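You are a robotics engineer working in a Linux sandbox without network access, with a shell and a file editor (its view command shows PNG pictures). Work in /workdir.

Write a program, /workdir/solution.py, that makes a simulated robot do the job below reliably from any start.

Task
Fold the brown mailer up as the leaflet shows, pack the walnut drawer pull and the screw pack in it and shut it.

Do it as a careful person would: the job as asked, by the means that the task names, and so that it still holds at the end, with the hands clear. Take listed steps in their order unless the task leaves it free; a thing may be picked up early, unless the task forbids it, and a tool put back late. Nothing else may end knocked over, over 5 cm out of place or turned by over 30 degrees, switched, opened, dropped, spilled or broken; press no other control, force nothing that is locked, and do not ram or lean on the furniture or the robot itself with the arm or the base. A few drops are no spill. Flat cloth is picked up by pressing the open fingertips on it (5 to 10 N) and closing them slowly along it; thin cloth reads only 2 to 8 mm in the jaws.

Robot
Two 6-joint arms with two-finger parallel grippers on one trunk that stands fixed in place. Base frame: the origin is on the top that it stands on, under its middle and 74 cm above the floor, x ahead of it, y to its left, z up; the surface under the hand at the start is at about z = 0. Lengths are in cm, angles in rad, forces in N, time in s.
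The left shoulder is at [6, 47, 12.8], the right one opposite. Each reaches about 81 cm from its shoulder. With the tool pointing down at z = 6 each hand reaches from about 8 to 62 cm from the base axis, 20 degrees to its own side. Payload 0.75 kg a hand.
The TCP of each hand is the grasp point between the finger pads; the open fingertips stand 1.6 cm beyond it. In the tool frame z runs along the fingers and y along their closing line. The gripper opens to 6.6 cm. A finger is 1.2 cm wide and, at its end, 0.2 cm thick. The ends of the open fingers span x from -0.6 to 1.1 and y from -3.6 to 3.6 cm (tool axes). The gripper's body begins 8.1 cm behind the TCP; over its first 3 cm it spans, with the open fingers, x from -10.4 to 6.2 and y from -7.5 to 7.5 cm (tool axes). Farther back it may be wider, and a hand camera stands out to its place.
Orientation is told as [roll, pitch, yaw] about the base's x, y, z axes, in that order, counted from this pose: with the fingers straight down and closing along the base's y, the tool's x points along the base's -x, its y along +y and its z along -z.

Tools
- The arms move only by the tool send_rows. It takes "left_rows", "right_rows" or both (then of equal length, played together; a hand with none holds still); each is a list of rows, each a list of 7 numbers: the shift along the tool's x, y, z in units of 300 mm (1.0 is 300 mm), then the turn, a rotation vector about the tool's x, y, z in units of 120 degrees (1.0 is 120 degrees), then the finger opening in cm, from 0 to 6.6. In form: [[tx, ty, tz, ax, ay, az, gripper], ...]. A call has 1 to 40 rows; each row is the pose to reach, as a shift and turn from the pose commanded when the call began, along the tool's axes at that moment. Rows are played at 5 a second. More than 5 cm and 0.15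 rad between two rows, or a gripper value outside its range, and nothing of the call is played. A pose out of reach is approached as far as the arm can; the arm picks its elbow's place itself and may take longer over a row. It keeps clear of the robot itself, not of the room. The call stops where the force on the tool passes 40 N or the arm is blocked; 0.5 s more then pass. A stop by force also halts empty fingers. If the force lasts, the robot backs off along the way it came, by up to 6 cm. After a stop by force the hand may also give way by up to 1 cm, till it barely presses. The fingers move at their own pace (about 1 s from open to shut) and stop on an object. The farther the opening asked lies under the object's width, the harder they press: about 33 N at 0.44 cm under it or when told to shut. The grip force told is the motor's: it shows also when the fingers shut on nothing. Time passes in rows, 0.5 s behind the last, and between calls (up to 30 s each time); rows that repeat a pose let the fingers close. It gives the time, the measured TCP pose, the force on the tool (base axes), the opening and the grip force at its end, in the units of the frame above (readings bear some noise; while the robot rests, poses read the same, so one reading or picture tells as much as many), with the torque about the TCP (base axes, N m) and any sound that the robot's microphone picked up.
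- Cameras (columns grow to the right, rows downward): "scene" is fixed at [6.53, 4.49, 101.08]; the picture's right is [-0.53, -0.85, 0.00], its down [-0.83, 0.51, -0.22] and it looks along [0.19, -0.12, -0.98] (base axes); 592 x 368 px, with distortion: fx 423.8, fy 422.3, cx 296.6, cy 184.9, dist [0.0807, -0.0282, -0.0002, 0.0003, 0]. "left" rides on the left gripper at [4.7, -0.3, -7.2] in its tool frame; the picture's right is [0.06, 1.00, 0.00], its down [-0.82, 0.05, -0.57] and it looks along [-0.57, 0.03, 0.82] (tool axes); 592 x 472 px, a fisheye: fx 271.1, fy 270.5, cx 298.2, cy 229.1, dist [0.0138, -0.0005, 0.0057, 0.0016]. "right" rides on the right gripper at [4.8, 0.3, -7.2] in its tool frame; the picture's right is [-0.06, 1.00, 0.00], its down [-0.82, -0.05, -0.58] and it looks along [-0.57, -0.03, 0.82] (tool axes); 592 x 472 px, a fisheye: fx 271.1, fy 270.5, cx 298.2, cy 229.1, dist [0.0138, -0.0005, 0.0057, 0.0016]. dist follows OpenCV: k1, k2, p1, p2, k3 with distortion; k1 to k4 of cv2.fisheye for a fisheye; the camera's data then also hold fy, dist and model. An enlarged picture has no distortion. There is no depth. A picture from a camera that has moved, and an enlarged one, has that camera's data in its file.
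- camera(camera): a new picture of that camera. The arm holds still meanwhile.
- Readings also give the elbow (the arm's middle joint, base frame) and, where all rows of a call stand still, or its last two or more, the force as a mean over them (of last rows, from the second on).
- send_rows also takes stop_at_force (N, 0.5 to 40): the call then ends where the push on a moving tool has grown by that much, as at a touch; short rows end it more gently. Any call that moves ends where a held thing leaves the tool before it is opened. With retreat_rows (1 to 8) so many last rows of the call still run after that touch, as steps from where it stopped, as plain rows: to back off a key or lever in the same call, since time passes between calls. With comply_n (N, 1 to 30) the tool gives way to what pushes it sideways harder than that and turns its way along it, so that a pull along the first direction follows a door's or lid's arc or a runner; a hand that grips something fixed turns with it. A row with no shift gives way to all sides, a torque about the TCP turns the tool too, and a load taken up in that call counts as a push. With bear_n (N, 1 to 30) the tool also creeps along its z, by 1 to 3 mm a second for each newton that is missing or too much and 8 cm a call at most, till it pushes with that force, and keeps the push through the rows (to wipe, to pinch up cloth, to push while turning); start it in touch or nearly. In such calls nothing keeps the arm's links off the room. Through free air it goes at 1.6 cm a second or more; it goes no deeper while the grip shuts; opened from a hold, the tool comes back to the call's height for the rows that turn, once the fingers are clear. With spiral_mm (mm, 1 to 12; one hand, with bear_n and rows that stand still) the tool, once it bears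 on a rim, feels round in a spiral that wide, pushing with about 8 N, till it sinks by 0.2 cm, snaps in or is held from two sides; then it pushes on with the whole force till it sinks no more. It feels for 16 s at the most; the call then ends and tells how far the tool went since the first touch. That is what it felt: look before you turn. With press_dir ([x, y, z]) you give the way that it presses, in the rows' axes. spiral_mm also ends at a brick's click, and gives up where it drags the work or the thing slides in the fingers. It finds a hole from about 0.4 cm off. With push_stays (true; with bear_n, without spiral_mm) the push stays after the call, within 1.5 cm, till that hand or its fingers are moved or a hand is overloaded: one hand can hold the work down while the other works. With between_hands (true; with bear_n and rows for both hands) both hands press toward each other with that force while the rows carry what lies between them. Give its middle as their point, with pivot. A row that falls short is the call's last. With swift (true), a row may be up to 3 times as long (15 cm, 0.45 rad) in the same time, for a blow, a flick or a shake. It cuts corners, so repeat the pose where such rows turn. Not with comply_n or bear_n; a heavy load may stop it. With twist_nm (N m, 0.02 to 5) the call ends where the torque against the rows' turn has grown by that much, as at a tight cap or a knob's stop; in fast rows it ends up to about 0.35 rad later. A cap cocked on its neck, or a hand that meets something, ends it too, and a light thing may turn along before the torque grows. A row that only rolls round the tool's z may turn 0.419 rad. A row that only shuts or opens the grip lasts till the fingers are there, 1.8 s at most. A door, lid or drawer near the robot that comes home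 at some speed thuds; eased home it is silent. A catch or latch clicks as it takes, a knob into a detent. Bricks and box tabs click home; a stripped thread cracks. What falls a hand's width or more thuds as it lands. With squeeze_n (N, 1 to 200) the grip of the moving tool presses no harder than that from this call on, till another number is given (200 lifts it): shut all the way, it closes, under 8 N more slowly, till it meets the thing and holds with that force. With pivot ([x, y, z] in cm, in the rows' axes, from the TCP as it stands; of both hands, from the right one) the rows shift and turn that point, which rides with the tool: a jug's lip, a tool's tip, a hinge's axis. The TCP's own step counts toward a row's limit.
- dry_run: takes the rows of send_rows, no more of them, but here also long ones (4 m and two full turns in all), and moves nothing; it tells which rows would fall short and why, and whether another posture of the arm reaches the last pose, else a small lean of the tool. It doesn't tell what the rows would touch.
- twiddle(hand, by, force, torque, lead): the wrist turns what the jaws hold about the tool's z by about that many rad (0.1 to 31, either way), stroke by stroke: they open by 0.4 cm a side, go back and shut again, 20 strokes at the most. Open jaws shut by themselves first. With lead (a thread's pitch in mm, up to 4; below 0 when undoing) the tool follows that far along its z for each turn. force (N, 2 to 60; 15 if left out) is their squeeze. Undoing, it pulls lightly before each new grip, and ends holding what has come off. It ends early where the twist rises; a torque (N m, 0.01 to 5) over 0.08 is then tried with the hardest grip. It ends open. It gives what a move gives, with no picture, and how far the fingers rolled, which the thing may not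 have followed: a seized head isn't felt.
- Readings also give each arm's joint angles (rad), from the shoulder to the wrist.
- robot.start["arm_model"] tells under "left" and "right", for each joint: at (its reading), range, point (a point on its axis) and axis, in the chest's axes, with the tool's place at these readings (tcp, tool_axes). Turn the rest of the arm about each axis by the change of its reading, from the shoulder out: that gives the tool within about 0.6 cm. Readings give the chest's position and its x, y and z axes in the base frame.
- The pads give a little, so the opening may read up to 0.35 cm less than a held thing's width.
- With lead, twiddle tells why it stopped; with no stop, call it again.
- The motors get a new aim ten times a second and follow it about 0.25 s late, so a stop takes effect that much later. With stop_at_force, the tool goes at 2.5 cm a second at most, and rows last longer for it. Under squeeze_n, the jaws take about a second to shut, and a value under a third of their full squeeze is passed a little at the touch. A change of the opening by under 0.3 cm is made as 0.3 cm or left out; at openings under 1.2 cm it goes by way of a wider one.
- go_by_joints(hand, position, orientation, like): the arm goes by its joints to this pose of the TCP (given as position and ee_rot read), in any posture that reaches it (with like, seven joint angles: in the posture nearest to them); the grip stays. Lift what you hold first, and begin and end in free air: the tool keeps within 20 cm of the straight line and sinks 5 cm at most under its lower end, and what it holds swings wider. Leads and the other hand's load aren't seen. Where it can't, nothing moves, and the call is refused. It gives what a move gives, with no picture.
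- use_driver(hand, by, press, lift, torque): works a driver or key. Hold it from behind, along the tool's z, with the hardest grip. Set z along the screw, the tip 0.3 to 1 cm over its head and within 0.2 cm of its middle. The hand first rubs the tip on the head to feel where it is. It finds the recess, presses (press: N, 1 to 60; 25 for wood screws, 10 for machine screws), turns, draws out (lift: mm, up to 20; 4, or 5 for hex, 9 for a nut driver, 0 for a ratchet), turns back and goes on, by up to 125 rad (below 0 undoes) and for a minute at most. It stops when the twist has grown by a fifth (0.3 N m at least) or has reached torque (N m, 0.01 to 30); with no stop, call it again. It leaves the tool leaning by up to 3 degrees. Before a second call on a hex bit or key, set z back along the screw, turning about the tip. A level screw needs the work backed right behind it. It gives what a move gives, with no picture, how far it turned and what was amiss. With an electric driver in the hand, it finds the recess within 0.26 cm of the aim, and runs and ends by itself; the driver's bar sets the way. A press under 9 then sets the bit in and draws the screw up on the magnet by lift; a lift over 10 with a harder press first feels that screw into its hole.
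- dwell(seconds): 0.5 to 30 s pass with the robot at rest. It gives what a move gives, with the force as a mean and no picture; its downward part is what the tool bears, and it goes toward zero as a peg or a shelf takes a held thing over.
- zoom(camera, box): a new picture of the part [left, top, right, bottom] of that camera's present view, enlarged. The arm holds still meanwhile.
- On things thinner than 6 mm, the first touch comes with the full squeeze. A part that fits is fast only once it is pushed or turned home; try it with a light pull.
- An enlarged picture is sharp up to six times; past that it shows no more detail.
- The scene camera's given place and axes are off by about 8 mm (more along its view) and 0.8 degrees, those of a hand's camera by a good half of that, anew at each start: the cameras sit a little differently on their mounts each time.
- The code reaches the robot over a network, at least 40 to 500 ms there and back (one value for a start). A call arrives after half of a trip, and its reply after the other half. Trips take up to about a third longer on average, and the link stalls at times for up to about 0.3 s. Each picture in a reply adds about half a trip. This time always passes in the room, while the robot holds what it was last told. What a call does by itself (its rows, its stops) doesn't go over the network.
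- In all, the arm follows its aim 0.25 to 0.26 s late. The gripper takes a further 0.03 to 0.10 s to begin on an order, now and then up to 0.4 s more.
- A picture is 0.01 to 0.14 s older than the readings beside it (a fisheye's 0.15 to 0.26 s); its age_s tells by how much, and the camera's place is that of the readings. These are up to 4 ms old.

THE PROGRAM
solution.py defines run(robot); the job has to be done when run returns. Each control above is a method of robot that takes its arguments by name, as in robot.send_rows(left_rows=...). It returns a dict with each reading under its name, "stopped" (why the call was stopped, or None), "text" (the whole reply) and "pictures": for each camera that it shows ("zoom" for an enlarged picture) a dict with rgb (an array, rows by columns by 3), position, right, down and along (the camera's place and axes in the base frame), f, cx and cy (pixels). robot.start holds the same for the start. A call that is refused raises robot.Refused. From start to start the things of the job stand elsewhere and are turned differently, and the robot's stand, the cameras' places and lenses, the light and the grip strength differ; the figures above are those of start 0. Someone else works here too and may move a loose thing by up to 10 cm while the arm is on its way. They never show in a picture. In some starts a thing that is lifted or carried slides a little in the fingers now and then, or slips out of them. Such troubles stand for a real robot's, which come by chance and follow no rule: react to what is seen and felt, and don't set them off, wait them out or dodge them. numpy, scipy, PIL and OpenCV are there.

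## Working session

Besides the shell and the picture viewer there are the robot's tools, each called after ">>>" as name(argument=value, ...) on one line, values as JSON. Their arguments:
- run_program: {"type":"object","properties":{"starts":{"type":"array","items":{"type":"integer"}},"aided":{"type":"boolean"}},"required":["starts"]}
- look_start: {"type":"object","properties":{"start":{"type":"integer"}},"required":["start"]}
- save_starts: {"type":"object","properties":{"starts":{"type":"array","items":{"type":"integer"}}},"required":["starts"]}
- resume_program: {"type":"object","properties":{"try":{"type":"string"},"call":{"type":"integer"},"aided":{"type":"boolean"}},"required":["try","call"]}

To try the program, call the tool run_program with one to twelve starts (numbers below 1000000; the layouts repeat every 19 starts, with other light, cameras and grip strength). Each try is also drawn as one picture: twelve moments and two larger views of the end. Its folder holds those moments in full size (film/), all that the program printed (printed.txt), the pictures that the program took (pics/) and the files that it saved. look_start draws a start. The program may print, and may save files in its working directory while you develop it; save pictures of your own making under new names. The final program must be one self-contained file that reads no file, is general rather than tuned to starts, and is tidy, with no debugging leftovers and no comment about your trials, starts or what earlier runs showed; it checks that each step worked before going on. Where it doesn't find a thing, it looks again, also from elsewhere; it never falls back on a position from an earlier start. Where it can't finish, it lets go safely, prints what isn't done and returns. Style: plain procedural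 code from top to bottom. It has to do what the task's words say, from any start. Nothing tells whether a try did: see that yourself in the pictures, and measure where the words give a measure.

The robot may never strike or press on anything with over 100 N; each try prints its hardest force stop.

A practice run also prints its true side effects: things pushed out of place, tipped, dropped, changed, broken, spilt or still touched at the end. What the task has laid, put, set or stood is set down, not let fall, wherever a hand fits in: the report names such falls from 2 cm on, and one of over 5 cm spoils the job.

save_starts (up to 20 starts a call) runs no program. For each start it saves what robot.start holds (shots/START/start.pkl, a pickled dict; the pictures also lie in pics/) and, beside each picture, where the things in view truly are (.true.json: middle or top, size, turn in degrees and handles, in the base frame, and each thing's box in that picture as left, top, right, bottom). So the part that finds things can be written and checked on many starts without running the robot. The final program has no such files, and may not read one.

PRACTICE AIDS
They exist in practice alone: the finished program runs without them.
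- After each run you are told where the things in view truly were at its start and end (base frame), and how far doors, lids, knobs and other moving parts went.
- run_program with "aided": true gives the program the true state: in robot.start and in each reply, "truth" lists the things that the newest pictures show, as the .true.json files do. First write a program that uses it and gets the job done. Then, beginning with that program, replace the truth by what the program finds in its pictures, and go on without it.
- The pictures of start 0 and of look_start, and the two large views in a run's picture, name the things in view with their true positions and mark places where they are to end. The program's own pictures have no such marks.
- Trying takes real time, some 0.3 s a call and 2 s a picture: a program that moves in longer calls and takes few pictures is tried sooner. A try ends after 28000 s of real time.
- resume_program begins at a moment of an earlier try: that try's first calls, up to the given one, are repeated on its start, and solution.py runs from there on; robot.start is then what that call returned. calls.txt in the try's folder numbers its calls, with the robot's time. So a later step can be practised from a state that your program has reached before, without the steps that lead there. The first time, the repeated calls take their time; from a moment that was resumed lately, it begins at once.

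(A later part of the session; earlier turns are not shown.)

```bash
cd /workdir && ls && wc -l src/*.py dev/*.py && cat src/a_base.py
```

```text
__pycache__
dev
mk
pics
runs
see
shots
solution.py
src
start0
tmp
  278 src/a_base.py
  258 src/b_see.py
  109 src/c_model.py
   86 src/d_fold.py
   26 src/e_pack.py
   53 dev/e.py
   25 dev/e_ear.py
   59 dev/harness.py
   84 dev/lib.py
   79 dev/mock.py
   39 dev/mot.py
   11 dev/off.py
   67 dev/opt.py
   33 dev/vis0.py
 1207 total
"""Fold the brown mailer, pack the drawer pull and the screw pack in it, and shut it.

Lengths are in cm. The mailer's frame has its origin on the table under the middle of its
floor: u runs along its length to the right, v from the front wall to the lid, w upward.
"""
import cv2
import numpy as np
from scipy.optimize import least_squares
from scipy.spatial.distance import cdist
from scipy.spatial.transform import Rotation

HANDS = ("left", "right")
SIDE = {"left": -1, "right": 1}
OTHER = {"left": "right", "right": "left"}
POLE_RADIUS = 4.0   # the room that the camera pole on the base axis needs
FREE_AHEAD = 42.0   # the table is used up to this x; the leaflet stands beyond it

JOB = {}    # the robot, its last reading and what is known of the room
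ARM = {}    # for each hand: where it is meant to be, what it was told, its calibration
BOX = {}    # the mailer's place and the angle of each crease


class Trouble(Exception):
    """Something keeps the job from going on."""


# ---------------------------------------------------------------- geometry

def unit(v):
    v = np.asarray(v, float)
    return v / np.linalg.norm(v, axis=-1, keepdims=True)


def rot_x(a):
    c, s = np.cos(a), np.sin(a)
    return np.array([[1, 0, 0], [0, c, -s], [0, s, c]])


def rot_y(a):
    c, s = np.cos(a), np.sin(a)
    return np.array([[c, 0, s], [0, 1, 0], [-s, 0, c]])


def rot_z(a):
    c, s = np.cos(a), np.sin(a)
    return np.array([[c, -s, 0], [s, c, 0], [0, 0, 1]])


def turn(vector):
    return cv2.Rodrigues(np.array(vector, float))[0]


def turn_vector(matrix):
    return Rotation.from_matrix(matrix).as_rotvec()


def wrap(angle):
    return (angle + np.pi) % (2 * np.pi) - np.pi


# ---------------------------------------------------------------- the arms

SHOULDER = {"left": np.array([6.0, 47.0, 12.8]), "right": np.array([6.0, -47.0, 12.8])}
JOINT_SIGN = {"left": np.array([-1, 1, 1, -1, 1, -1]), "right": np.ones(6)}
JOINT_LOW = np.array([-2.9, -1.7, 0.32, -2.9, -1.75, -2.9])
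JOINT_HIGH = np.array([2.9, 1.15, 3.0, 2.9, 2.1, 2.9])
UPPER_ARM, FOREARM, HAND_LENGTH, ELBOW_KINK = 30.585, 30.0, 19.97, 0.196
FLANGE_TO_TOOL = np.array([[0, 0, 1], [0, 1, 0], [-1, 0, 0.0]])
TOOL_DOWN = np.diag([-1.0, 1.0, -1.0])
TIP = np.array([0.25, 0.0, 1.6])                       # between the fingertips, tool axes
OPEN = 6.6
STRAIGHT = 0.22                                        # a wrist that is bent less than this
SAG = np.array([0, 2.55, 2.05, 12, 6, 20]) * 1e-3      # rad that a joint gives for each N m
DRAG = np.array([2.3, 2.3, 2.3, 1.0, 2.0, 3.5]) * 1e-3  # rad that an unloaded joint trails
STIFFNESS = np.array([45, 265, 235, 80, 120, 30])       # N m for each rad


def links(hand, q):
    """The TCP's pose, and a point and the axis of each joint."""
    waist = rot_z(q[0])
    upper = waist @ rot_y(q[1] + ELBOW_KINK - np.pi / 2)
    fore = upper @ rot_y(q[2] - ELBOW_KINK) @ rot_x(q[3])
    flange = fore @ rot_y(q[4]) @ rot_x(q[5])
    elbow = SHOULDER[hand] + upper[:, 0] * UPPER_ARM
    wrist = elbow + fore[:, 0] * FOREARM
    points = np.array([SHOULDER[hand], SHOULDER[hand], elbow, wrist, wrist, wrist])
    axes = np.array([[0, 0, 1], waist[:, 1], waist[:, 1], fore[:, 0], fore[:, 1], flange[:, 0]])
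    return wrist + flange[:, 0] * HAND_LENGTH, flange @ FLANGE_TO_TOOL, points, axes


def tip_pose(hand, q):
    tcp, R = links(hand, q)[:2]
    return tcp + R @ TIP, R


def joints_for(hand, tip, R, near=None, wrist=1):
    """The joint angles that bring the fingertips to a pose, the wrist bent down (1), up (-1) or as in `near`."""
    w = tip - R @ TIP - R[:, 2] * HAND_LENGTH - SHOULDER[hand]
    waist = np.arctan2(w[1], w[0])
    bend = np.arccos(np.clip((w @ w - UPPER_ARM ** 2 - FOREARM ** 2) / (2 * UPPER_ARM * FOREARM), -1, 1))
    rise = np.arctan2(w[2], np.hypot(w[0], w[1]))
    rise += np.arctan2(FOREARM * np.sin(bend), UPPER_ARM + FOREARM * np.cos(bend))
    M = (rot_z(waist) @ rot_y(bend - rise)).T @ R @ FLANGE_TO_TOOL.T
    a, b, c = np.arctan2(M[1, 0], -M[2, 0]), np.arccos(np.clip(M[0, 0], -1, 1)), np.arctan2(M[0, 1], M[0, 2])
    arm = [waist, np.pi / 2 - ELBOW_KINK - rise, bend + ELBOW_KINK]
    both = np.array([arm + [a, b, c], arm + [wrap(a + np.pi), -b, wrap(c + np.pi)]])
    return both[int(wrist < 0) if near is None else np.argmin(np.abs(both - near).sum(1))]


def weight_torques(hand, q):
    _, R, points, axes = links(hand, q)
    masses = ((0.8, (points[1] + points[2]) / 2, 2), (0.9, (points[2] + points[3]) / 2, 3),
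              (0.85, points[3] + R @ [-1.0, 0, 10], 6))
    torques = np.zeros(6)
    for mass, middle, n in masses:
        lever = middle - points[:n]
        torques[:n] += 0.0981 * mass * (lever[:, 0] * axes[:n, 1] - lever[:, 1] * axes[:n, 0])
    return torques


def lead_for(hand, q, push):
    """How far the motors must be told beyond q for the fingertips to push with that force."""
    tcp, R, points, axes = links(hand, q)
    return np.cross(axes, tcp + R @ TIP - points) @ push / 100 / STIFFNESS


def command_for(hand, q, way, lead=0.0):
    """What the motors must be told for the joints to come to rest at q, moving in the sense `way`."""
    give = SAG * weight_torques(hand, q) - lead
    return q - ARM[hand]["offset"] - give + way * (DRAG + 0.62 * np.abs(give))


def read_joints(hand):
    reading = JOB["reading"]
    near = np.array(reading[hand + "_joint angles"])[[0, 1, 3, 4, 5, 6]] * JOINT_SIGN[hand]
    if abs(near[4]) < 0.3:
        return near
    R = Rotation.from_euler("xyz", reading[hand + "_ee_rot"]).as_matrix() @ TOOL_DOWN
    return joints_for(hand, reading[hand + "_position"] + R @ TIP, R, near)


def where(hand):
    """The fingertips' true pose."""
    return tip_pose(hand, read_joints(hand) + ARM[hand]["offset"])


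def opening(hand):
    return JOB["reading"][hand + "_gripper_width"]


def take_reading(reply):
    JOB["reading"] = reply
    JOB["heard"] += reply["text"].count("click")


def adopt_pose(hand):
    """Carry on from where the arm is, after a call that ended elsewhere than planned."""
    arm = ARM[hand]
    arm["q"] = read_joints(hand) + arm["offset"]
    arm.update(told=links(hand, command_for(hand, arm["q"], np.zeros(6)))[:2], push=np.zeros(3), sure=False)


def jump(hand, q):
    """Go by the joints through free air. This also makes the commanded pose exactly known."""
    arm = ARM[hand]
    way = np.clip((q - arm["q"]) / 0.01, -1, 1)
    command = command_for(hand, q, way)
    tcp, R = links(hand, command)[:2]
    reply = JOB["robot"].go_by_joints(
        hand=hand, position=tcp.tolist(), like=np.insert(command * JOINT_SIGN[hand], 2, 0).tolist(),
        orientation=Rotation.from_matrix(R @ TOOL_DOWN).as_euler("xyz").tolist())
    take_reading(reply)
    arm.update(q=q, way=way, told=(tcp, R), sure=True)
    if reply["stopped"]:
        adopt_pose(hand)


def row_for(hand, origin, q, grip, push):
    arm, (tcp0, R0) = ARM[hand], origin
    lead = lead_for(hand, q, push)
    change = q + lead - arm["q"] - lead_for(hand, arm["q"], arm["push"])
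    way = np.clip(arm["way"] + change / 0.002, -1, 1)
    tcp, R = links(hand, command_for(hand, q, way, lead))[:2]
    arm.update(q=q, way=way, grip=grip, push=push, told=(tcp, R))
    return np.r_[R0.T @ (tcp - tcp0) / 30, turn_vector(R0.T @ R) / np.radians(120), round(grip, 3)].tolist()


def play(tracks):
    """Send equally long lists of (joints, opening, push), one entry a row. False if they were cut short.

    With the wrist straight the force reading means nothing, so such stretches are crossed by the joints.
    """
    while any(tracks.values()):
        count = 40
        for hand, track in tracks.items():
            straight = [abs(q[4]) < STRAIGHT for q, _, _ in track[:-1]] + [False]
            beyond = straight.index(False)
            if beyond or track[0][0][4] * ARM[hand]["q"][4] < 0:
                jump(hand, track[beyond][0])
                track[:beyond] = [track[beyond]] * beyond
            count = min(count, (straight + [True]).index(True, beyond))
        origins = {hand: ARM[hand]["told"] for hand in tracks}
        reply = JOB["robot"].send_rows(**{hand + "_rows": [row_for(hand, origins[hand], *entry) for entry in track[:count]]
                                          for hand, track in tracks.items()})
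        take_reading(reply)
        if reply["stopped"] or "out of reach" in reply["text"]:
            for hand in tracks:
                adopt_pose(hand)
            return False
        tracks = {hand: track[count:] for hand, track in tracks.items()}
    return True


def to(hand, tip=None, R=None, grip=None, finger=0, speed=8.0, wrist=0, wait=0, push=(0, 0, 0)):
    """A way point for `move`. A pose or grip left out stays; speed is in cm/s, wait in rows, push in N.

    With finger = 1 or -1, `tip` is the place for the fingertip on that side of the tool's y.
    With wrist = 1 or -1 the arm goes by its joints to that posture, else the hand goes straight.
    """
    return {hand: dict(tip=tip, R=R, grip=grip, finger=finger, speed=speed, wrist=wrist, wait=wait,
                       push=np.array(push, float))}


def leg(hand, states, goal):
    """The joints on the way to one way point, the share of the time at which each is passed,
    the opening at the end, and the rows that it needs."""
    q0, grip0, push0 = states[hand]
    p0, R0 = tip_pose(hand, q0)
    grip = grip0 if goal["grip"] is None else float(np.clip(goal["grip"], 0, OPEN))
    R1 = R0 if goal["R"] is None else goal["R"]
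    p1 = p0 if goal["tip"] is None else goal["tip"] - goal["finger"] * grip / 2 * R1[:, 1]
    if goal["wrist"]:
        qs = free_path(hand, states, joints_for(hand, p1, R1, wrist=goal["wrist"]), max(grip, grip0))
    else:
        spin, qs = turn_vector(R1 @ R0.T), [q0]
        for t in np.linspace(0, 1, 13)[1:]:
            qs.append(joints_for(hand, p0 + t * (p1 - p0), turn(t * spin) @ R0, qs[-1]))
        qs = np.array(qs)
    steps = np.abs(np.diff(qs, axis=0)).max(1)
    if steps.max() > 1.5 or (qs < JOINT_LOW - 0.1).any() or (qs > JOINT_HIGH + 0.1).any():
        raise Trouble(f"the {hand} arm cannot follow its path")
    poses = [tip_pose(hand, q) for q in qs]
    rows = np.cumsum([0] + [max(5 * np.linalg.norm(b[0] - a[0]) / goal["speed"], np.linalg.norm(b[1] - a[1]) / 0.165,
                                step / 0.2, 1e-6) for a, b, step in zip(poses, poses[1:], steps)])
    needed = max(rows[-1] + np.linalg.norm(goal["push"] - push0) / 8, abs(grip - grip0) / 1.3, 1)
    return qs, rows / rows[-1], grip, int(np.ceil(needed - 0.02))


def move(*points):
    """Pass through way points; two joined with | are reached together."""
    tracks = {h: [(ARM[h]["q"], ARM[h]["grip"], ARM[h]["push"])] for h in HANDS}
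    for point in points:
        legs = {h: leg(h, {k: track[-1] for k, track in tracks.items()}, goal) for h, goal in point.items()}
        n = max(rows for *_, rows in legs.values())
        shares = np.minimum(np.arange(1, n + max(goal["wait"] for goal in point.values()) + 1) / n, 1)
        for h in HANDS:
            state = _, grip0, push0 = tracks[h][-1]
            for t in shares:
                if h in point:
                    qs, times, grip, _ = legs[h]
                    q = np.array([np.interp(t, times, joint) for joint in qs.T])
                    state = q, (1 - t) * grip0 + t * grip, (1 - t) * push0 + t * point[h]["push"]
                tracks[h].append(state)
    return play({h: tracks[h][1:] for h in HANDS if any(h in point for point in points)})


def pointing(along, camera_side=None, closing=None):
    """Tool axes with the fingers along a direction and the camera, or the closing line, toward another."""
    z = unit(along)
    y = unit(np.cross(z, camera_side) if closing is None else closing - z * np.dot(closing, z))
    return np.column_stack([np.cross(y, z), y, z])


def rest_pose(hand):
    s = SIDE[hand]
    return np.array([31.0, -s * 40.0, 22.0]), pointing([0, 0, -1], [-1, -s * 0.6, 0])
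```

```bash
cd /workdir && cat src/c_model.py src/d_fold.py src/e_pack.py
```

```text
# ---------------------------------------------------------------- the mailer's panels

UP = np.array([0.0, 0.0, 1.0])

# name: (the panel that it hangs on, the way out from its crease, the crease's distance, its outline when flat)
PANELS = {
    "floor": (None, (0, 0), 0, [(-9.32, -5.15), (9.32, -5.15), (9.32, 5.15), (-9.32, 5.15)]),
    "front wall": ("floor", (0, -1), 5.15, [(-9, -5.15), (-9, -10.42), (-1.1, -10.42), (-0.78, -9.64), (0, -9.32),
                                            (0.78, -9.64), (1.1, -10.42), (9, -10.42), (9, -5.15)]),
    "back wall": ("floor", (0, 1), 5.15, [(9, 5.15), (9, 10.45), (-9, 10.45), (-9, 5.15)]),
    "lid": ("back wall", (0, 1), 10.45, [(8.22, 10.45), (8.22, 20.41), (-8.22, 20.41), (-8.22, 10.45)]),
    "tuck flap": ("lid", (0, 1), 20.41, [(7.7, 20.41), (7.7, 23), (7.15, 24.42), (5.6, 25.1),
                                         (-5.6, 25.1), (-7.15, 24.42), (-7.7, 23), (-7.7, 20.41)])}
for side, s in SIDE.items():
    for name, parent, crease, outline in (
            ("front ear", "front wall", 9.0, [(9, -10.22), (11.2, -10.07), (13.66, -8.63), (13.66, -5.88), (13.28, -5.49), (9, -5.49)]),
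            ("back ear", "back wall", 9.0, [(9, 5.49), (13.28, 5.49), (13.66, 5.88), (13.66, 8.63), (11.2, 10.07), (9, 10.22)]),
            ("lid wing", "lid", 8.22, [(8.22, 10.75), (9.65, 11.23), (10.6, 12.03), (12.55, 14.95), (12.55, 18.2), (8.22, 19.78)]),
            ("outer wall", "floor", 9.32, [(9.32, -5.28), (14.63, -5.28), (14.63, 5.28), (9.32, 5.28)]),
            ("wall top", side + " outer wall", 14.63, [(14.63, -4.88), (15.31, -4.84), (15.31, 4.84), (14.63, 4.88)]),
            ("inner wall", side + " wall top", 15.31, [(15.31, -4.84), (20.3, -4.54), (20.3, 4.54), (15.31, 4.84)])):
        PANELS[f"{side} {name}"] = (parent, (s, 0), crease, [(s * u, v) for u, v in outline[::s]])


def way(u, v, w):
    """A direction of the mailer's frame in the base frame."""
    return box_axes() @ np.array([u, v, w], float)


def panel_frame(name, state):
    """The turn and shift that take points (u, v, height over the card's middle) of a flat panel to their place."""
    parent, (a, b), crease, _ = PANELS[name]
    if parent is None:
        return rot_z(state["yaw"]), np.array([state["x"], state["y"], CARD / 2])
    R, shift = panel_frame(parent, state)
    fold, hinge = turn(np.radians(state.get(name, 0)) * np.array([b, -a, 0])), crease * np.array([a, b, 0])
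    return R @ fold, shift + R @ (hinge - fold @ hinge)


def on(name, along, out, inside=0.0, angle=None):
    """The place on a panel that lies so far along and out from its crease, if the crease had that angle."""
    _, (a, b), crease, _ = PANELS[name]
    R, shift = panel_frame(name, BOX if angle is None else BOX | {name: angle})
    return shift + R @ [a * (crease + out) + abs(b) * along, b * (crease + out) + abs(a) * along, inside]


def reaching(hand, rise, swing=0.0, roll=0.0):
    """Tool axes for a hand that comes from its own side, `rise` degrees from above and `swing` degrees
    from the front. Without roll one finger is over the other and the camera is toward the lid."""
    s, rise, swing = SIDE[hand], np.radians(rise), np.radians(swing)
    along = way(-s * np.cos(rise) * np.cos(swing), np.cos(rise) * np.sin(swing), -np.sin(rise))
    return pointing(along, way(s * np.sin(swing), np.cos(swing), 0)) @ rot_z(s * np.radians(roll))


def finger_toward(R, direction):
    return np.sign(R[:, 1] @ direction)


def card_points():
    """Points along the edges of all panels, as they stand now."""
    points = []
    for name, (*_, outline) in PANELS.items():
        R, shift = panel_frame(name, BOX)
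        for a, b in zip(outline, outline[1:] + outline[:1]):
            points.append(np.linspace(a, b, int(np.hypot(*np.subtract(a, b)) / 1.5) + 1, endpoint=False) @ R[:, :2].T + shift)
    return np.concatenate(points)


# ---------------------------------------------------------------- ways through free air

def hand_balls(hand, q, grip):
    """Middles and radii of balls that cover a hand."""
    balls = [(4.7, 0, -8, 2.2), (-8.5, 0, -11.8, 3.5), (-4.5, 0, -11.8, 3.3), (0, 0, -14, 3.6), (0, 0, -20, 4)]
    for f in (-1, 1):
        balls += [(0.25, f * grip / 2, 1, 0.7), (0, f * (grip / 2 + 0.7), -1.5, 1.5), (0, f * (grip / 2 + 1), -4.5, 2.6),
                  (0, f * 6, -8.6, 2.3), (0, f * 2.5, -8.6, 2.6)]
    balls, (tcp, R) = np.array(balls), links(hand, q)[:2]
    return tcp + balls[:, :3] @ R.T, balls[:, 3]


def free_path(hand, states, goal, grip):
    """Joints from here to a goal. The arm draws back as far as it must to keep clear of everything."""
    start, card = states[hand][0], card_points()
    others, other_radii = hand_balls(OTHER[hand], *states[OTHER[hand]][:2])

    def room(q):
        middles, radii = hand_balls(hand, q, grip)
        x, y, z = middles.T
        gaps = [z, cdist(middles, card).min(1), (cdist(middles, others) - other_radii).min(1) - 1,
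                np.hypot(x, y) - POLE_RADIUS, FREE_AHEAD + 0.5 * z - x]
        return np.minimum(np.min(gaps - radii, axis=1), 4.0)

    best = None
    for share, back in [(0, 0)] + [(share, back) for share in (0.12, 0.25, 0.4, 0.6, 0.8, 1) for back in (0, 1)]:
        a, b = start.copy(), goal.copy()
        for q in (a, b):
            q[:3] += share * ([SIDE[hand] * 0.8 if back else q[0], -0.9, 1.9] - q[:3])
        qs = np.concatenate([np.linspace(start, a, 6)[:-1], np.linspace(a, b, 17), np.linspace(b, goal, 6)[1:]])
        gaps = np.array([room(q) for q in qs])
        gone = np.r_[0, np.cumsum(np.abs(np.diff(qs, axis=0)) @ [4, 4, 3, 1.5, 2, 0.7])][:, None]
        wanted = np.minimum(np.minimum(gaps[0] + gone, gaps[-1] + gone[-1] - gone), 4.0)
        cost = np.max(wanted - gaps) + 1.5 * share
        if best is None or cost < best[0]:
            best = cost, qs
        if best[0] < 1.5 * share + 0.2:
            break
    return best[1]


# ---------------------------------------------------------------- folding

WORK_PLACE = np.array([18.0, 0.0, -np.pi / 2])


def slide_box(goal):
    """Press on the card with both hands and carry it toward a place, by a limited turn."""
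    start = np.array([BOX["x"], BOX["y"], BOX["yaw"]])
    change = np.r_[goal[:2] - start[:2], np.clip(wrap(goal[2] - start[2]), -0.9, 0.9)]
    spots = {h: box_axes().T @ rot_z(-change[2] / 2) @ [0, -s * 8.5, 0] + [0, 2, 0] for h, s in SIDE.items()}

    begin_at = {h: at(*spots[h]) for h in HANDS}

    def both(height, force=0, **how):
        point = {}
        for hand, s in SIDE.items():
            tip = at(*spots[hand])
            ahead = (tip - begin_at[hand]) / max(np.linalg.norm(tip - begin_at[hand]), 0.5)
            point |= to(hand, tip + height * UP, pointing([0, s * 0.45, -1], [0, -s, 0]), 0,
                        push=force * (0.55 * ahead - UP), **how)
        return point

    path = [both(6, speed=18, wrist=1), both(0.5, speed=6), both(0.5, 6)]
    for t in np.linspace(0, 1, 5)[1:]:
        BOX.update(zip(("x", "y", "yaw"), start + t * change))
        path.append(both(0.5, 6, speed=5))
    return move(*path, both(0.5, 6, wait=1), both(0.5, 4), both(0.5, 2), both(0.5), both(0.9, speed=1), both(5))


def hold(hand, u, v, rise, swing, grip=6.0):
    """Way points that pin the card to the table with both fingertips."""
    R = reaching(hand, rise, swing, 90)
    return [to(hand, at(u, v, 3), R, grip, speed=15, wrist=1), to(hand, at(u, v, CARD + 0.5 * np.cos(np.radians(rise))), speed=5), to(hand, push=-20 * UP)]


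def lift_off(hand, height=3.0):
    tip = tip_pose(hand, ARM[hand]["q"])[0]
    return [to(hand), to(hand, tip + 0.6 * UP, speed=2), to(hand, tip + height * UP)]


def fingertip(hand, finger):
    tip, R = where(hand)
    return tip + finger * opening(hand) / 2 * R[:, 1]


def pry(hand, name, along, length, R, top, wrist=-1, force=5):
    """Push the lower fingertip against a flat panel's edge and lift it, so that it stays off the table.

    A fingertip that is pushed along the table digs in, so it feels for the table first and skims just over it.
    """
    f = finger_toward(R, -UP)
    inward = on(name, along, 0, 0, 0) - on(name, along, 1, 0, 0)
    length += 0.5 * abs(inward @ R[:, 0])
    edge = on(name, along, length, 0, 0)

    def near(depth, height, **how):
        return to(hand, edge + depth * inward + height * UP, R, OPEN, f, **how)

    move(near(-1.5, 2.5, speed=18, wrist=wrist), near(-1.5, 0.4, speed=5), near(-1.5, -0.25, speed=1.5))
    edge[2] = fingertip(hand, f)[2] + 0.03
    move(near(-1.5, 0.15, speed=1), near(-0.6, 0.06, speed=1.5))
    miss = fingertip(hand, f) - (edge - 0.6 * inward + 0.06 * UP)
    for depth in np.arange(0.1, 1.1, 0.16):
        move(near(depth - miss @ inward, -miss[2], speed=1.5))
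        shift = fingertip(hand, f) - edge
        if depth - shift @ inward > 0.1:
            break
    say('pry: table', round(edge[2], 2), 'miss', box_axes().T @ miss, 'depth', depth, box_axes().T @ shift, JOB['reading'][hand + '_ft_force'])
    shift += edge - on(name, along, length, 0, 0)

    def lifted(angle, out, force):
        return to(hand, on(name, along, length + out, 0, angle) + shift, finger=f, speed=3,
                  push=force * (on(name, along, 0, 0, angle) - on(name, along, 1, 0, angle)))

    move(*[lifted(angle, -0.1, force) for angle in np.linspace(0, top, 7)[1:]])
    status('up')
    move(lifted(top, 0.2, 0), lifted(top - 10, 1.5, 0))


def touch(hand, name, along, out, angle, R, finger, gap=0.0, **how):
    """The way point at which a fingertip lies on a panel's outer face, with its crease at that angle."""
    inward = on(name, along, out, 1, angle) - on(name, along, out, 0, angle)
    gap += CARD / 2 + 0.5 * abs(inward @ R[:, 0]) + 0.22 * max(finger * inward @ R[:, 1], 0)
    return to(hand, on(name, along, out, -gap, angle), R, finger=finger, **how)


# ---------------------------------------------------------------- the goods

GOODS = {"screw pack": (6.2, 3.6, 2.2), "walnut drawer pull": (11.6, 2.2, 2.6)}


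def from_above(heading):
    """Tool axes straight down, with the camera toward that heading."""
    return pointing(-UP, [np.cos(heading), np.sin(heading), 0])


def pick_up(hand, name, place, heading):
    """Take a thing by its sides and lift it. False if the fingers came up empty."""
    _, width, height = GOODS[name]
    tip, R = np.r_[place, height - 1.5], from_above(heading)
    move(to(hand, tip + 5 * UP, R, OPEN, speed=18, wrist=1), to(hand, tip, speed=6, wait=1),
         to(hand, grip=width + 0.3), to(hand, grip=0, wait=2), to(hand, tip + 6 * UP))
    return abs(opening(hand) - width) < 0.6


def set_down(hand, name, place, heading):
    _, width, height = GOODS[name]
    tip = np.r_[place, height - 1.45]
    move(to(hand, tip + 6 * UP, from_above(heading), speed=14), to(hand, tip + UP), to(hand, tip, speed=2.5),
         to(hand, grip=width + 1.5, wait=2), to(hand, tip + 5 * UP))
```

```bash
cd /workdir && cat dev/harness.py dev/e.py mk see tmp/m.py
```

```text
# ---------------- development harness
import pickle, json, time, sys, os, copy, traceback
np.set_printoptions(precision=2,suppress=True,linewidth=200)
class Spy:
    def __init__(s,robot,n=0): s.robot=robot; s.start=robot.start; s.Refused=robot.Refused; s.n=n; s.log=[]; s.truth=robot.start.get('truth',[]); s.tag=''
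    def __getattr__(s,name):
        def f(**kw):
            r=getattr(s.robot,name)(**kw); s.n+=1
            if r.get('truth'): s.truth=r['truth']
            ex=[l for l in r['text'].split('\n') if not l.startswith(('left_','right_','chest','clock','left joints','right joints','taken','stops so far')) and 'of its own' not in l]
            if ex: say('  !',s.n,' / '.join(ex))
            e=dict(n=s.n,name=name,kw={k:v for k,v in kw.items() if 'rows' not in k},r={k:v for k,v in r.items() if k not in('pictures','text')},ARM=copy.deepcopy(ARM),BOX=copy.deepcopy(BOX),JOB={k:copy.deepcopy(v) for k,v in JOB.items() if k not in('robot','scene','first_views','reading')},reading={k:v for k,v in JOB['reading'].items() if k not in('pictures','text','truth','arm_model')},tag=s.tag)
            for k,p in (r.get('pictures') or {}).items():
                os.makedirs('p',exist_ok=True); fn=f"p/{s.n:03d}_{kw['camera']}_{s.tag}.png"; cv2.imwrite(fn,p['rgb'][...,::-1]); e['pic']=dict({a:b for a,b in p.items() if a!='rgb'},file=fn)
            s.log.append(e); return r
        return f
def say(*a):
    with open('notes.txt','a') as f: print(*a,file=f)
def truth(): return {t['name'].replace('brown mailer','').strip():t for t in JOB['robot'].truth}
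def ang(n): return truth()[n]['now']
def local(p): return box_axes().T@(p-at(0,0,0))
def status(tag=''):
    T=truth(); m=T.get('')
    s=' '.join(f"{''.join(w[0] for w in n.split())}={t['now']:.{0 if abs(t['now'])>9.9 else 1}f}" for n,t in sorted(T.items()) if 'now' in t and abs(t['now'])>0.25)
    say(f"[{JOB['robot'].n} {JOB['reading']['clock']:.0f}s] {tag}:",s,(f"| {m['centre'][0]},{m['centre'][1]},{m['yaw']:.0f}"+(f" t{m['tilt']}" if m['tilt'] else '') if m else ''),'|',*[f"{h[0]}{np.round(10*box_axes().T@(where(h)[0]-tip_pose(h,ARM[h]['q'])[0])).astype(int)}"+(f"g{opening(h):.2f}" if abs(opening(h)-ARM[h]['grip'])>0.15 else '') for h in HANDS])
def mark(tag):
    n=JOB['robot'].n; status('MARK '+tag)
    pickle.dump((n,ARM,BOX,{k:v for k,v in JOB.items() if k!='robot'}),open(f'state_{n}.pkl','wb'))
def snap(tag,*cams):
    JOB['robot'].tag=tag
    for c in cams or ('scene',):
        if c=='scene': look_closely(np.array([at(u,v,w) for u in(-18,18) for v in(-10,14) for w in(0,10)]))
        else: look(c)
    JOB['robot'].tag=''
def start_dev(robot,body,resume=None):
    spy=Spy(robot)
    try:
        if resume:
            n,a,b,j=pickle.load(open(resume,'rb')); spy.n=n; ARM.update(a); BOX.update(b); JOB.update(j); JOB['robot']=spy
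        body(spy)
    except Exception:
        say(traceback.format_exc())
    finally:
        pickle.dump(spy.log,open('log.pkl','wb'))
def true_box(T=None):
    T=T or truth(); st={n:T[n]['now'] if n in T else BOX.get(n,0) for n in PANELS if n!='floor'}
    m=T.get('')
    if m:
        yaw=np.radians(m['yaw']); st.update(x=m['centre'][0],y=m['centre'][1],yaw=yaw)
    return st
def sync(tag='sync'):
    BOX.update(true_box()); BOX['x']+=JOB.get('dx',0); BOX['y']+=JOB.get('dy',0); status(tag)
def linger(s): take_reading(JOB['robot'].dwell(seconds=s))
MOCK=False

def check(name,a,tol=25):
    BOX[name]=a; status(f'{a}')
    if not MOCK and name in truth() and abs(ang(name)-a)>tol: snap('bad','left','right','scene'); raise Trouble('off')
L,Rr='left','right'
def keyed(hand,a,keys):
    K=np.array(keys,float); return reaching(hand,*[np.interp(a,K[:,0],k) for k in K.T[1:]])
def overfold(B,W,top):
    gap=0
    for _ in range(1):
        n=on(W,0,0,1,top)-on(W,0,0,0,top)
        gap-= (B(top)[Rr]['tip']-fingertip(Rr,B(top)[Rr]['finger']))@n
        move(B(top,gap=gap)); status(f'gap {gap:.2f}')
    for t in(5,10,30,30):
        linger(t); status(f'held {t}'); move(*[B(a) for a in(125,110,90,70)]); status('free'); move(*[B(a) for a in(90,110,125)],B(top,gap=gap))
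def body(robot):
    W='front wall'; E='right front ear'
    move(to(Rr,at(20,-8,10),speed=15))
    for n,p,h,g,gh in(('screw pack',(35.3,-23.4),72,(39,-39),45),('walnut drawer pull',(22.1,-26.8),-45,(32,-45),0)):
        say(pick_up(Rr,n,p,np.radians(h)),opening(Rr)); set_down(Rr,n,g,np.radians(gh)); status('parked')
    mark('parked')
    move(*hold(L,-5,-6.5,62,-15,5)); sync()
    keys=((22,35,12,180),(80,22,26,195),(155,38,40,195))
    R0=keyed(Rr,0,keys); f=finger_toward(R0,-UP)
    pry(Rr,E,-7.6,4.66,R0,40); sync('rest')
    if BOX[E]<5 and not MOCK: return
    move(*lift_off(L,2),*hold(L,-1,0.9,65,-20,6)); sync()
    move(to(Rr,at(14.6,-8.3,0.45),finger=f,speed=5),to(Rr,at(12.5,-8.5,0.5),finger=f,speed=4),to(Rr,at(10,-9.3,0.5),finger=f,speed=3),to(Rr,at(8.3,-9.3,0.5),finger=f,speed=3,push=way(-3,0,3))); status('under')
    def B(a,r=4.4,**k): return touch(Rr,W,np.interp(a,(50,90),(8.1,5)),r,a,keyed(Rr,a,keys),f,speed=4,**k)
    move(B(20),B(40),B(60)); check(W,60); move(B(80),B(100,wait=10)); check(W,100); move(B(80),B(60),B(35)); sync('down')
    keys=((50,22,36,180),(90,22,32,195),(155,38,40,195)); R1=keyed(Rr,50,keys)
    def ear(a,out=3.5,**k): return to(Rr,on(E,-7.6,out,0.5,a),finger=f,**k)
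    move(to(Rr,on(E,-9,6,-1,0),finger=f),ear(30,5.8),ear(25),ear(-10,speed=3,wait=3)); status('ear'); snap('ear',Rr)
    move(ear(15),ear(15,6),to(Rr,on(W,13,7,0),R1,finger=f)); sync('ear')
    move(*lift_off(L,2),*hold(L,-1,3.7,65,-20,4.6)); sync()
    move(B(BOX[W]-12,6.5),B(BOX[W]-12))
    for a in(60,75,90,112,138):
        move(B(a)); check(W,a)
        if a in(138,): snap(f'{a}',L)
    overfold(B,W,138)
    move(*[B(a) for a in(135,112,90,75)]); BOX[W]=90; sync('let go')
    move(to(Rr,tip_pose(Rr,ARM[Rr]['q'])[0]+way(2,0,5)),*lift_off(L,2)); mark('front')
    W='back wall'; E='right lid wing'
    move(*hold(L,-4,16.5,65,0,6)); sync()
    keys=((12,35,5,180),(80,28,-34,130),(150,46,-45,105)); R0=keyed(Rr,0,keys)
    pry(Rr,E,16.5,4.33,R0,40,wrist=1); sync('rest')
    if BOX[E]<5 and not MOCK: return
    move(to(Rr,at(13.5,16.3,0.45),finger=f,speed=5),to(Rr,at(11.5,16.1,0.5),finger=f,speed=4),to(Rr,at(9.1,16,0.5),finger=f,speed=3)); status('under')
    move(*lift_off(L,2),*hold(L,-15,0,62,-25,6)); sync()
    def B(a,r=10.8,**k): return touch(Rr,W,np.interp(a,(50,90),(8.6,6)),r,a,keyed(Rr,a,keys),f,speed=6,**k)
    for a in(10,25,40,55,72,90,105,120,138):
        move(B(a)); check(W,a)
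        if a in(90,138): snap(f'{a}',L)
    overfold(B,W,138)
    move(*[B(a) for a in(135,120,105,90,75)]); BOX[W]=90; sync('let go')
    move(to(Rr,tip_pose(Rr,ARM[Rr]['q'])[0]+way(11,0,0)));  snap('end',L,'scene'); mark('back')
def run(robot): start_dev(robot,body,'/workdir/runs/016_start7/state_40.pkl')
#!/bin/bash
# mk experiment.py : build solution.py from the sources, the harness and an experiment
cd /workdir; cat src/*.py dev/harness.py "$@" > solution.py; python3 -m py_compile solution.py
#!/bin/bash
# see [cols [width]] : notes of the newest run, and a montage of its pictures
cd /workdir; d=$(ls -d runs/* | tail -1); echo $d; cat $d/notes.txt; ls $d/p/*.png >/dev/null 2>&1 && python3 tmp/mont.py tmp/a.png ${1:-4} ${2:-400} $(ls $d/p/*.png | tail -${3:-12})
exec(open('/workdir/dev/mock.py').read()); exec(open('/workdir/dev/e.py').read())
mock(18,0,-90); MOCK=True; body(None); SHOTS and sheet()
```

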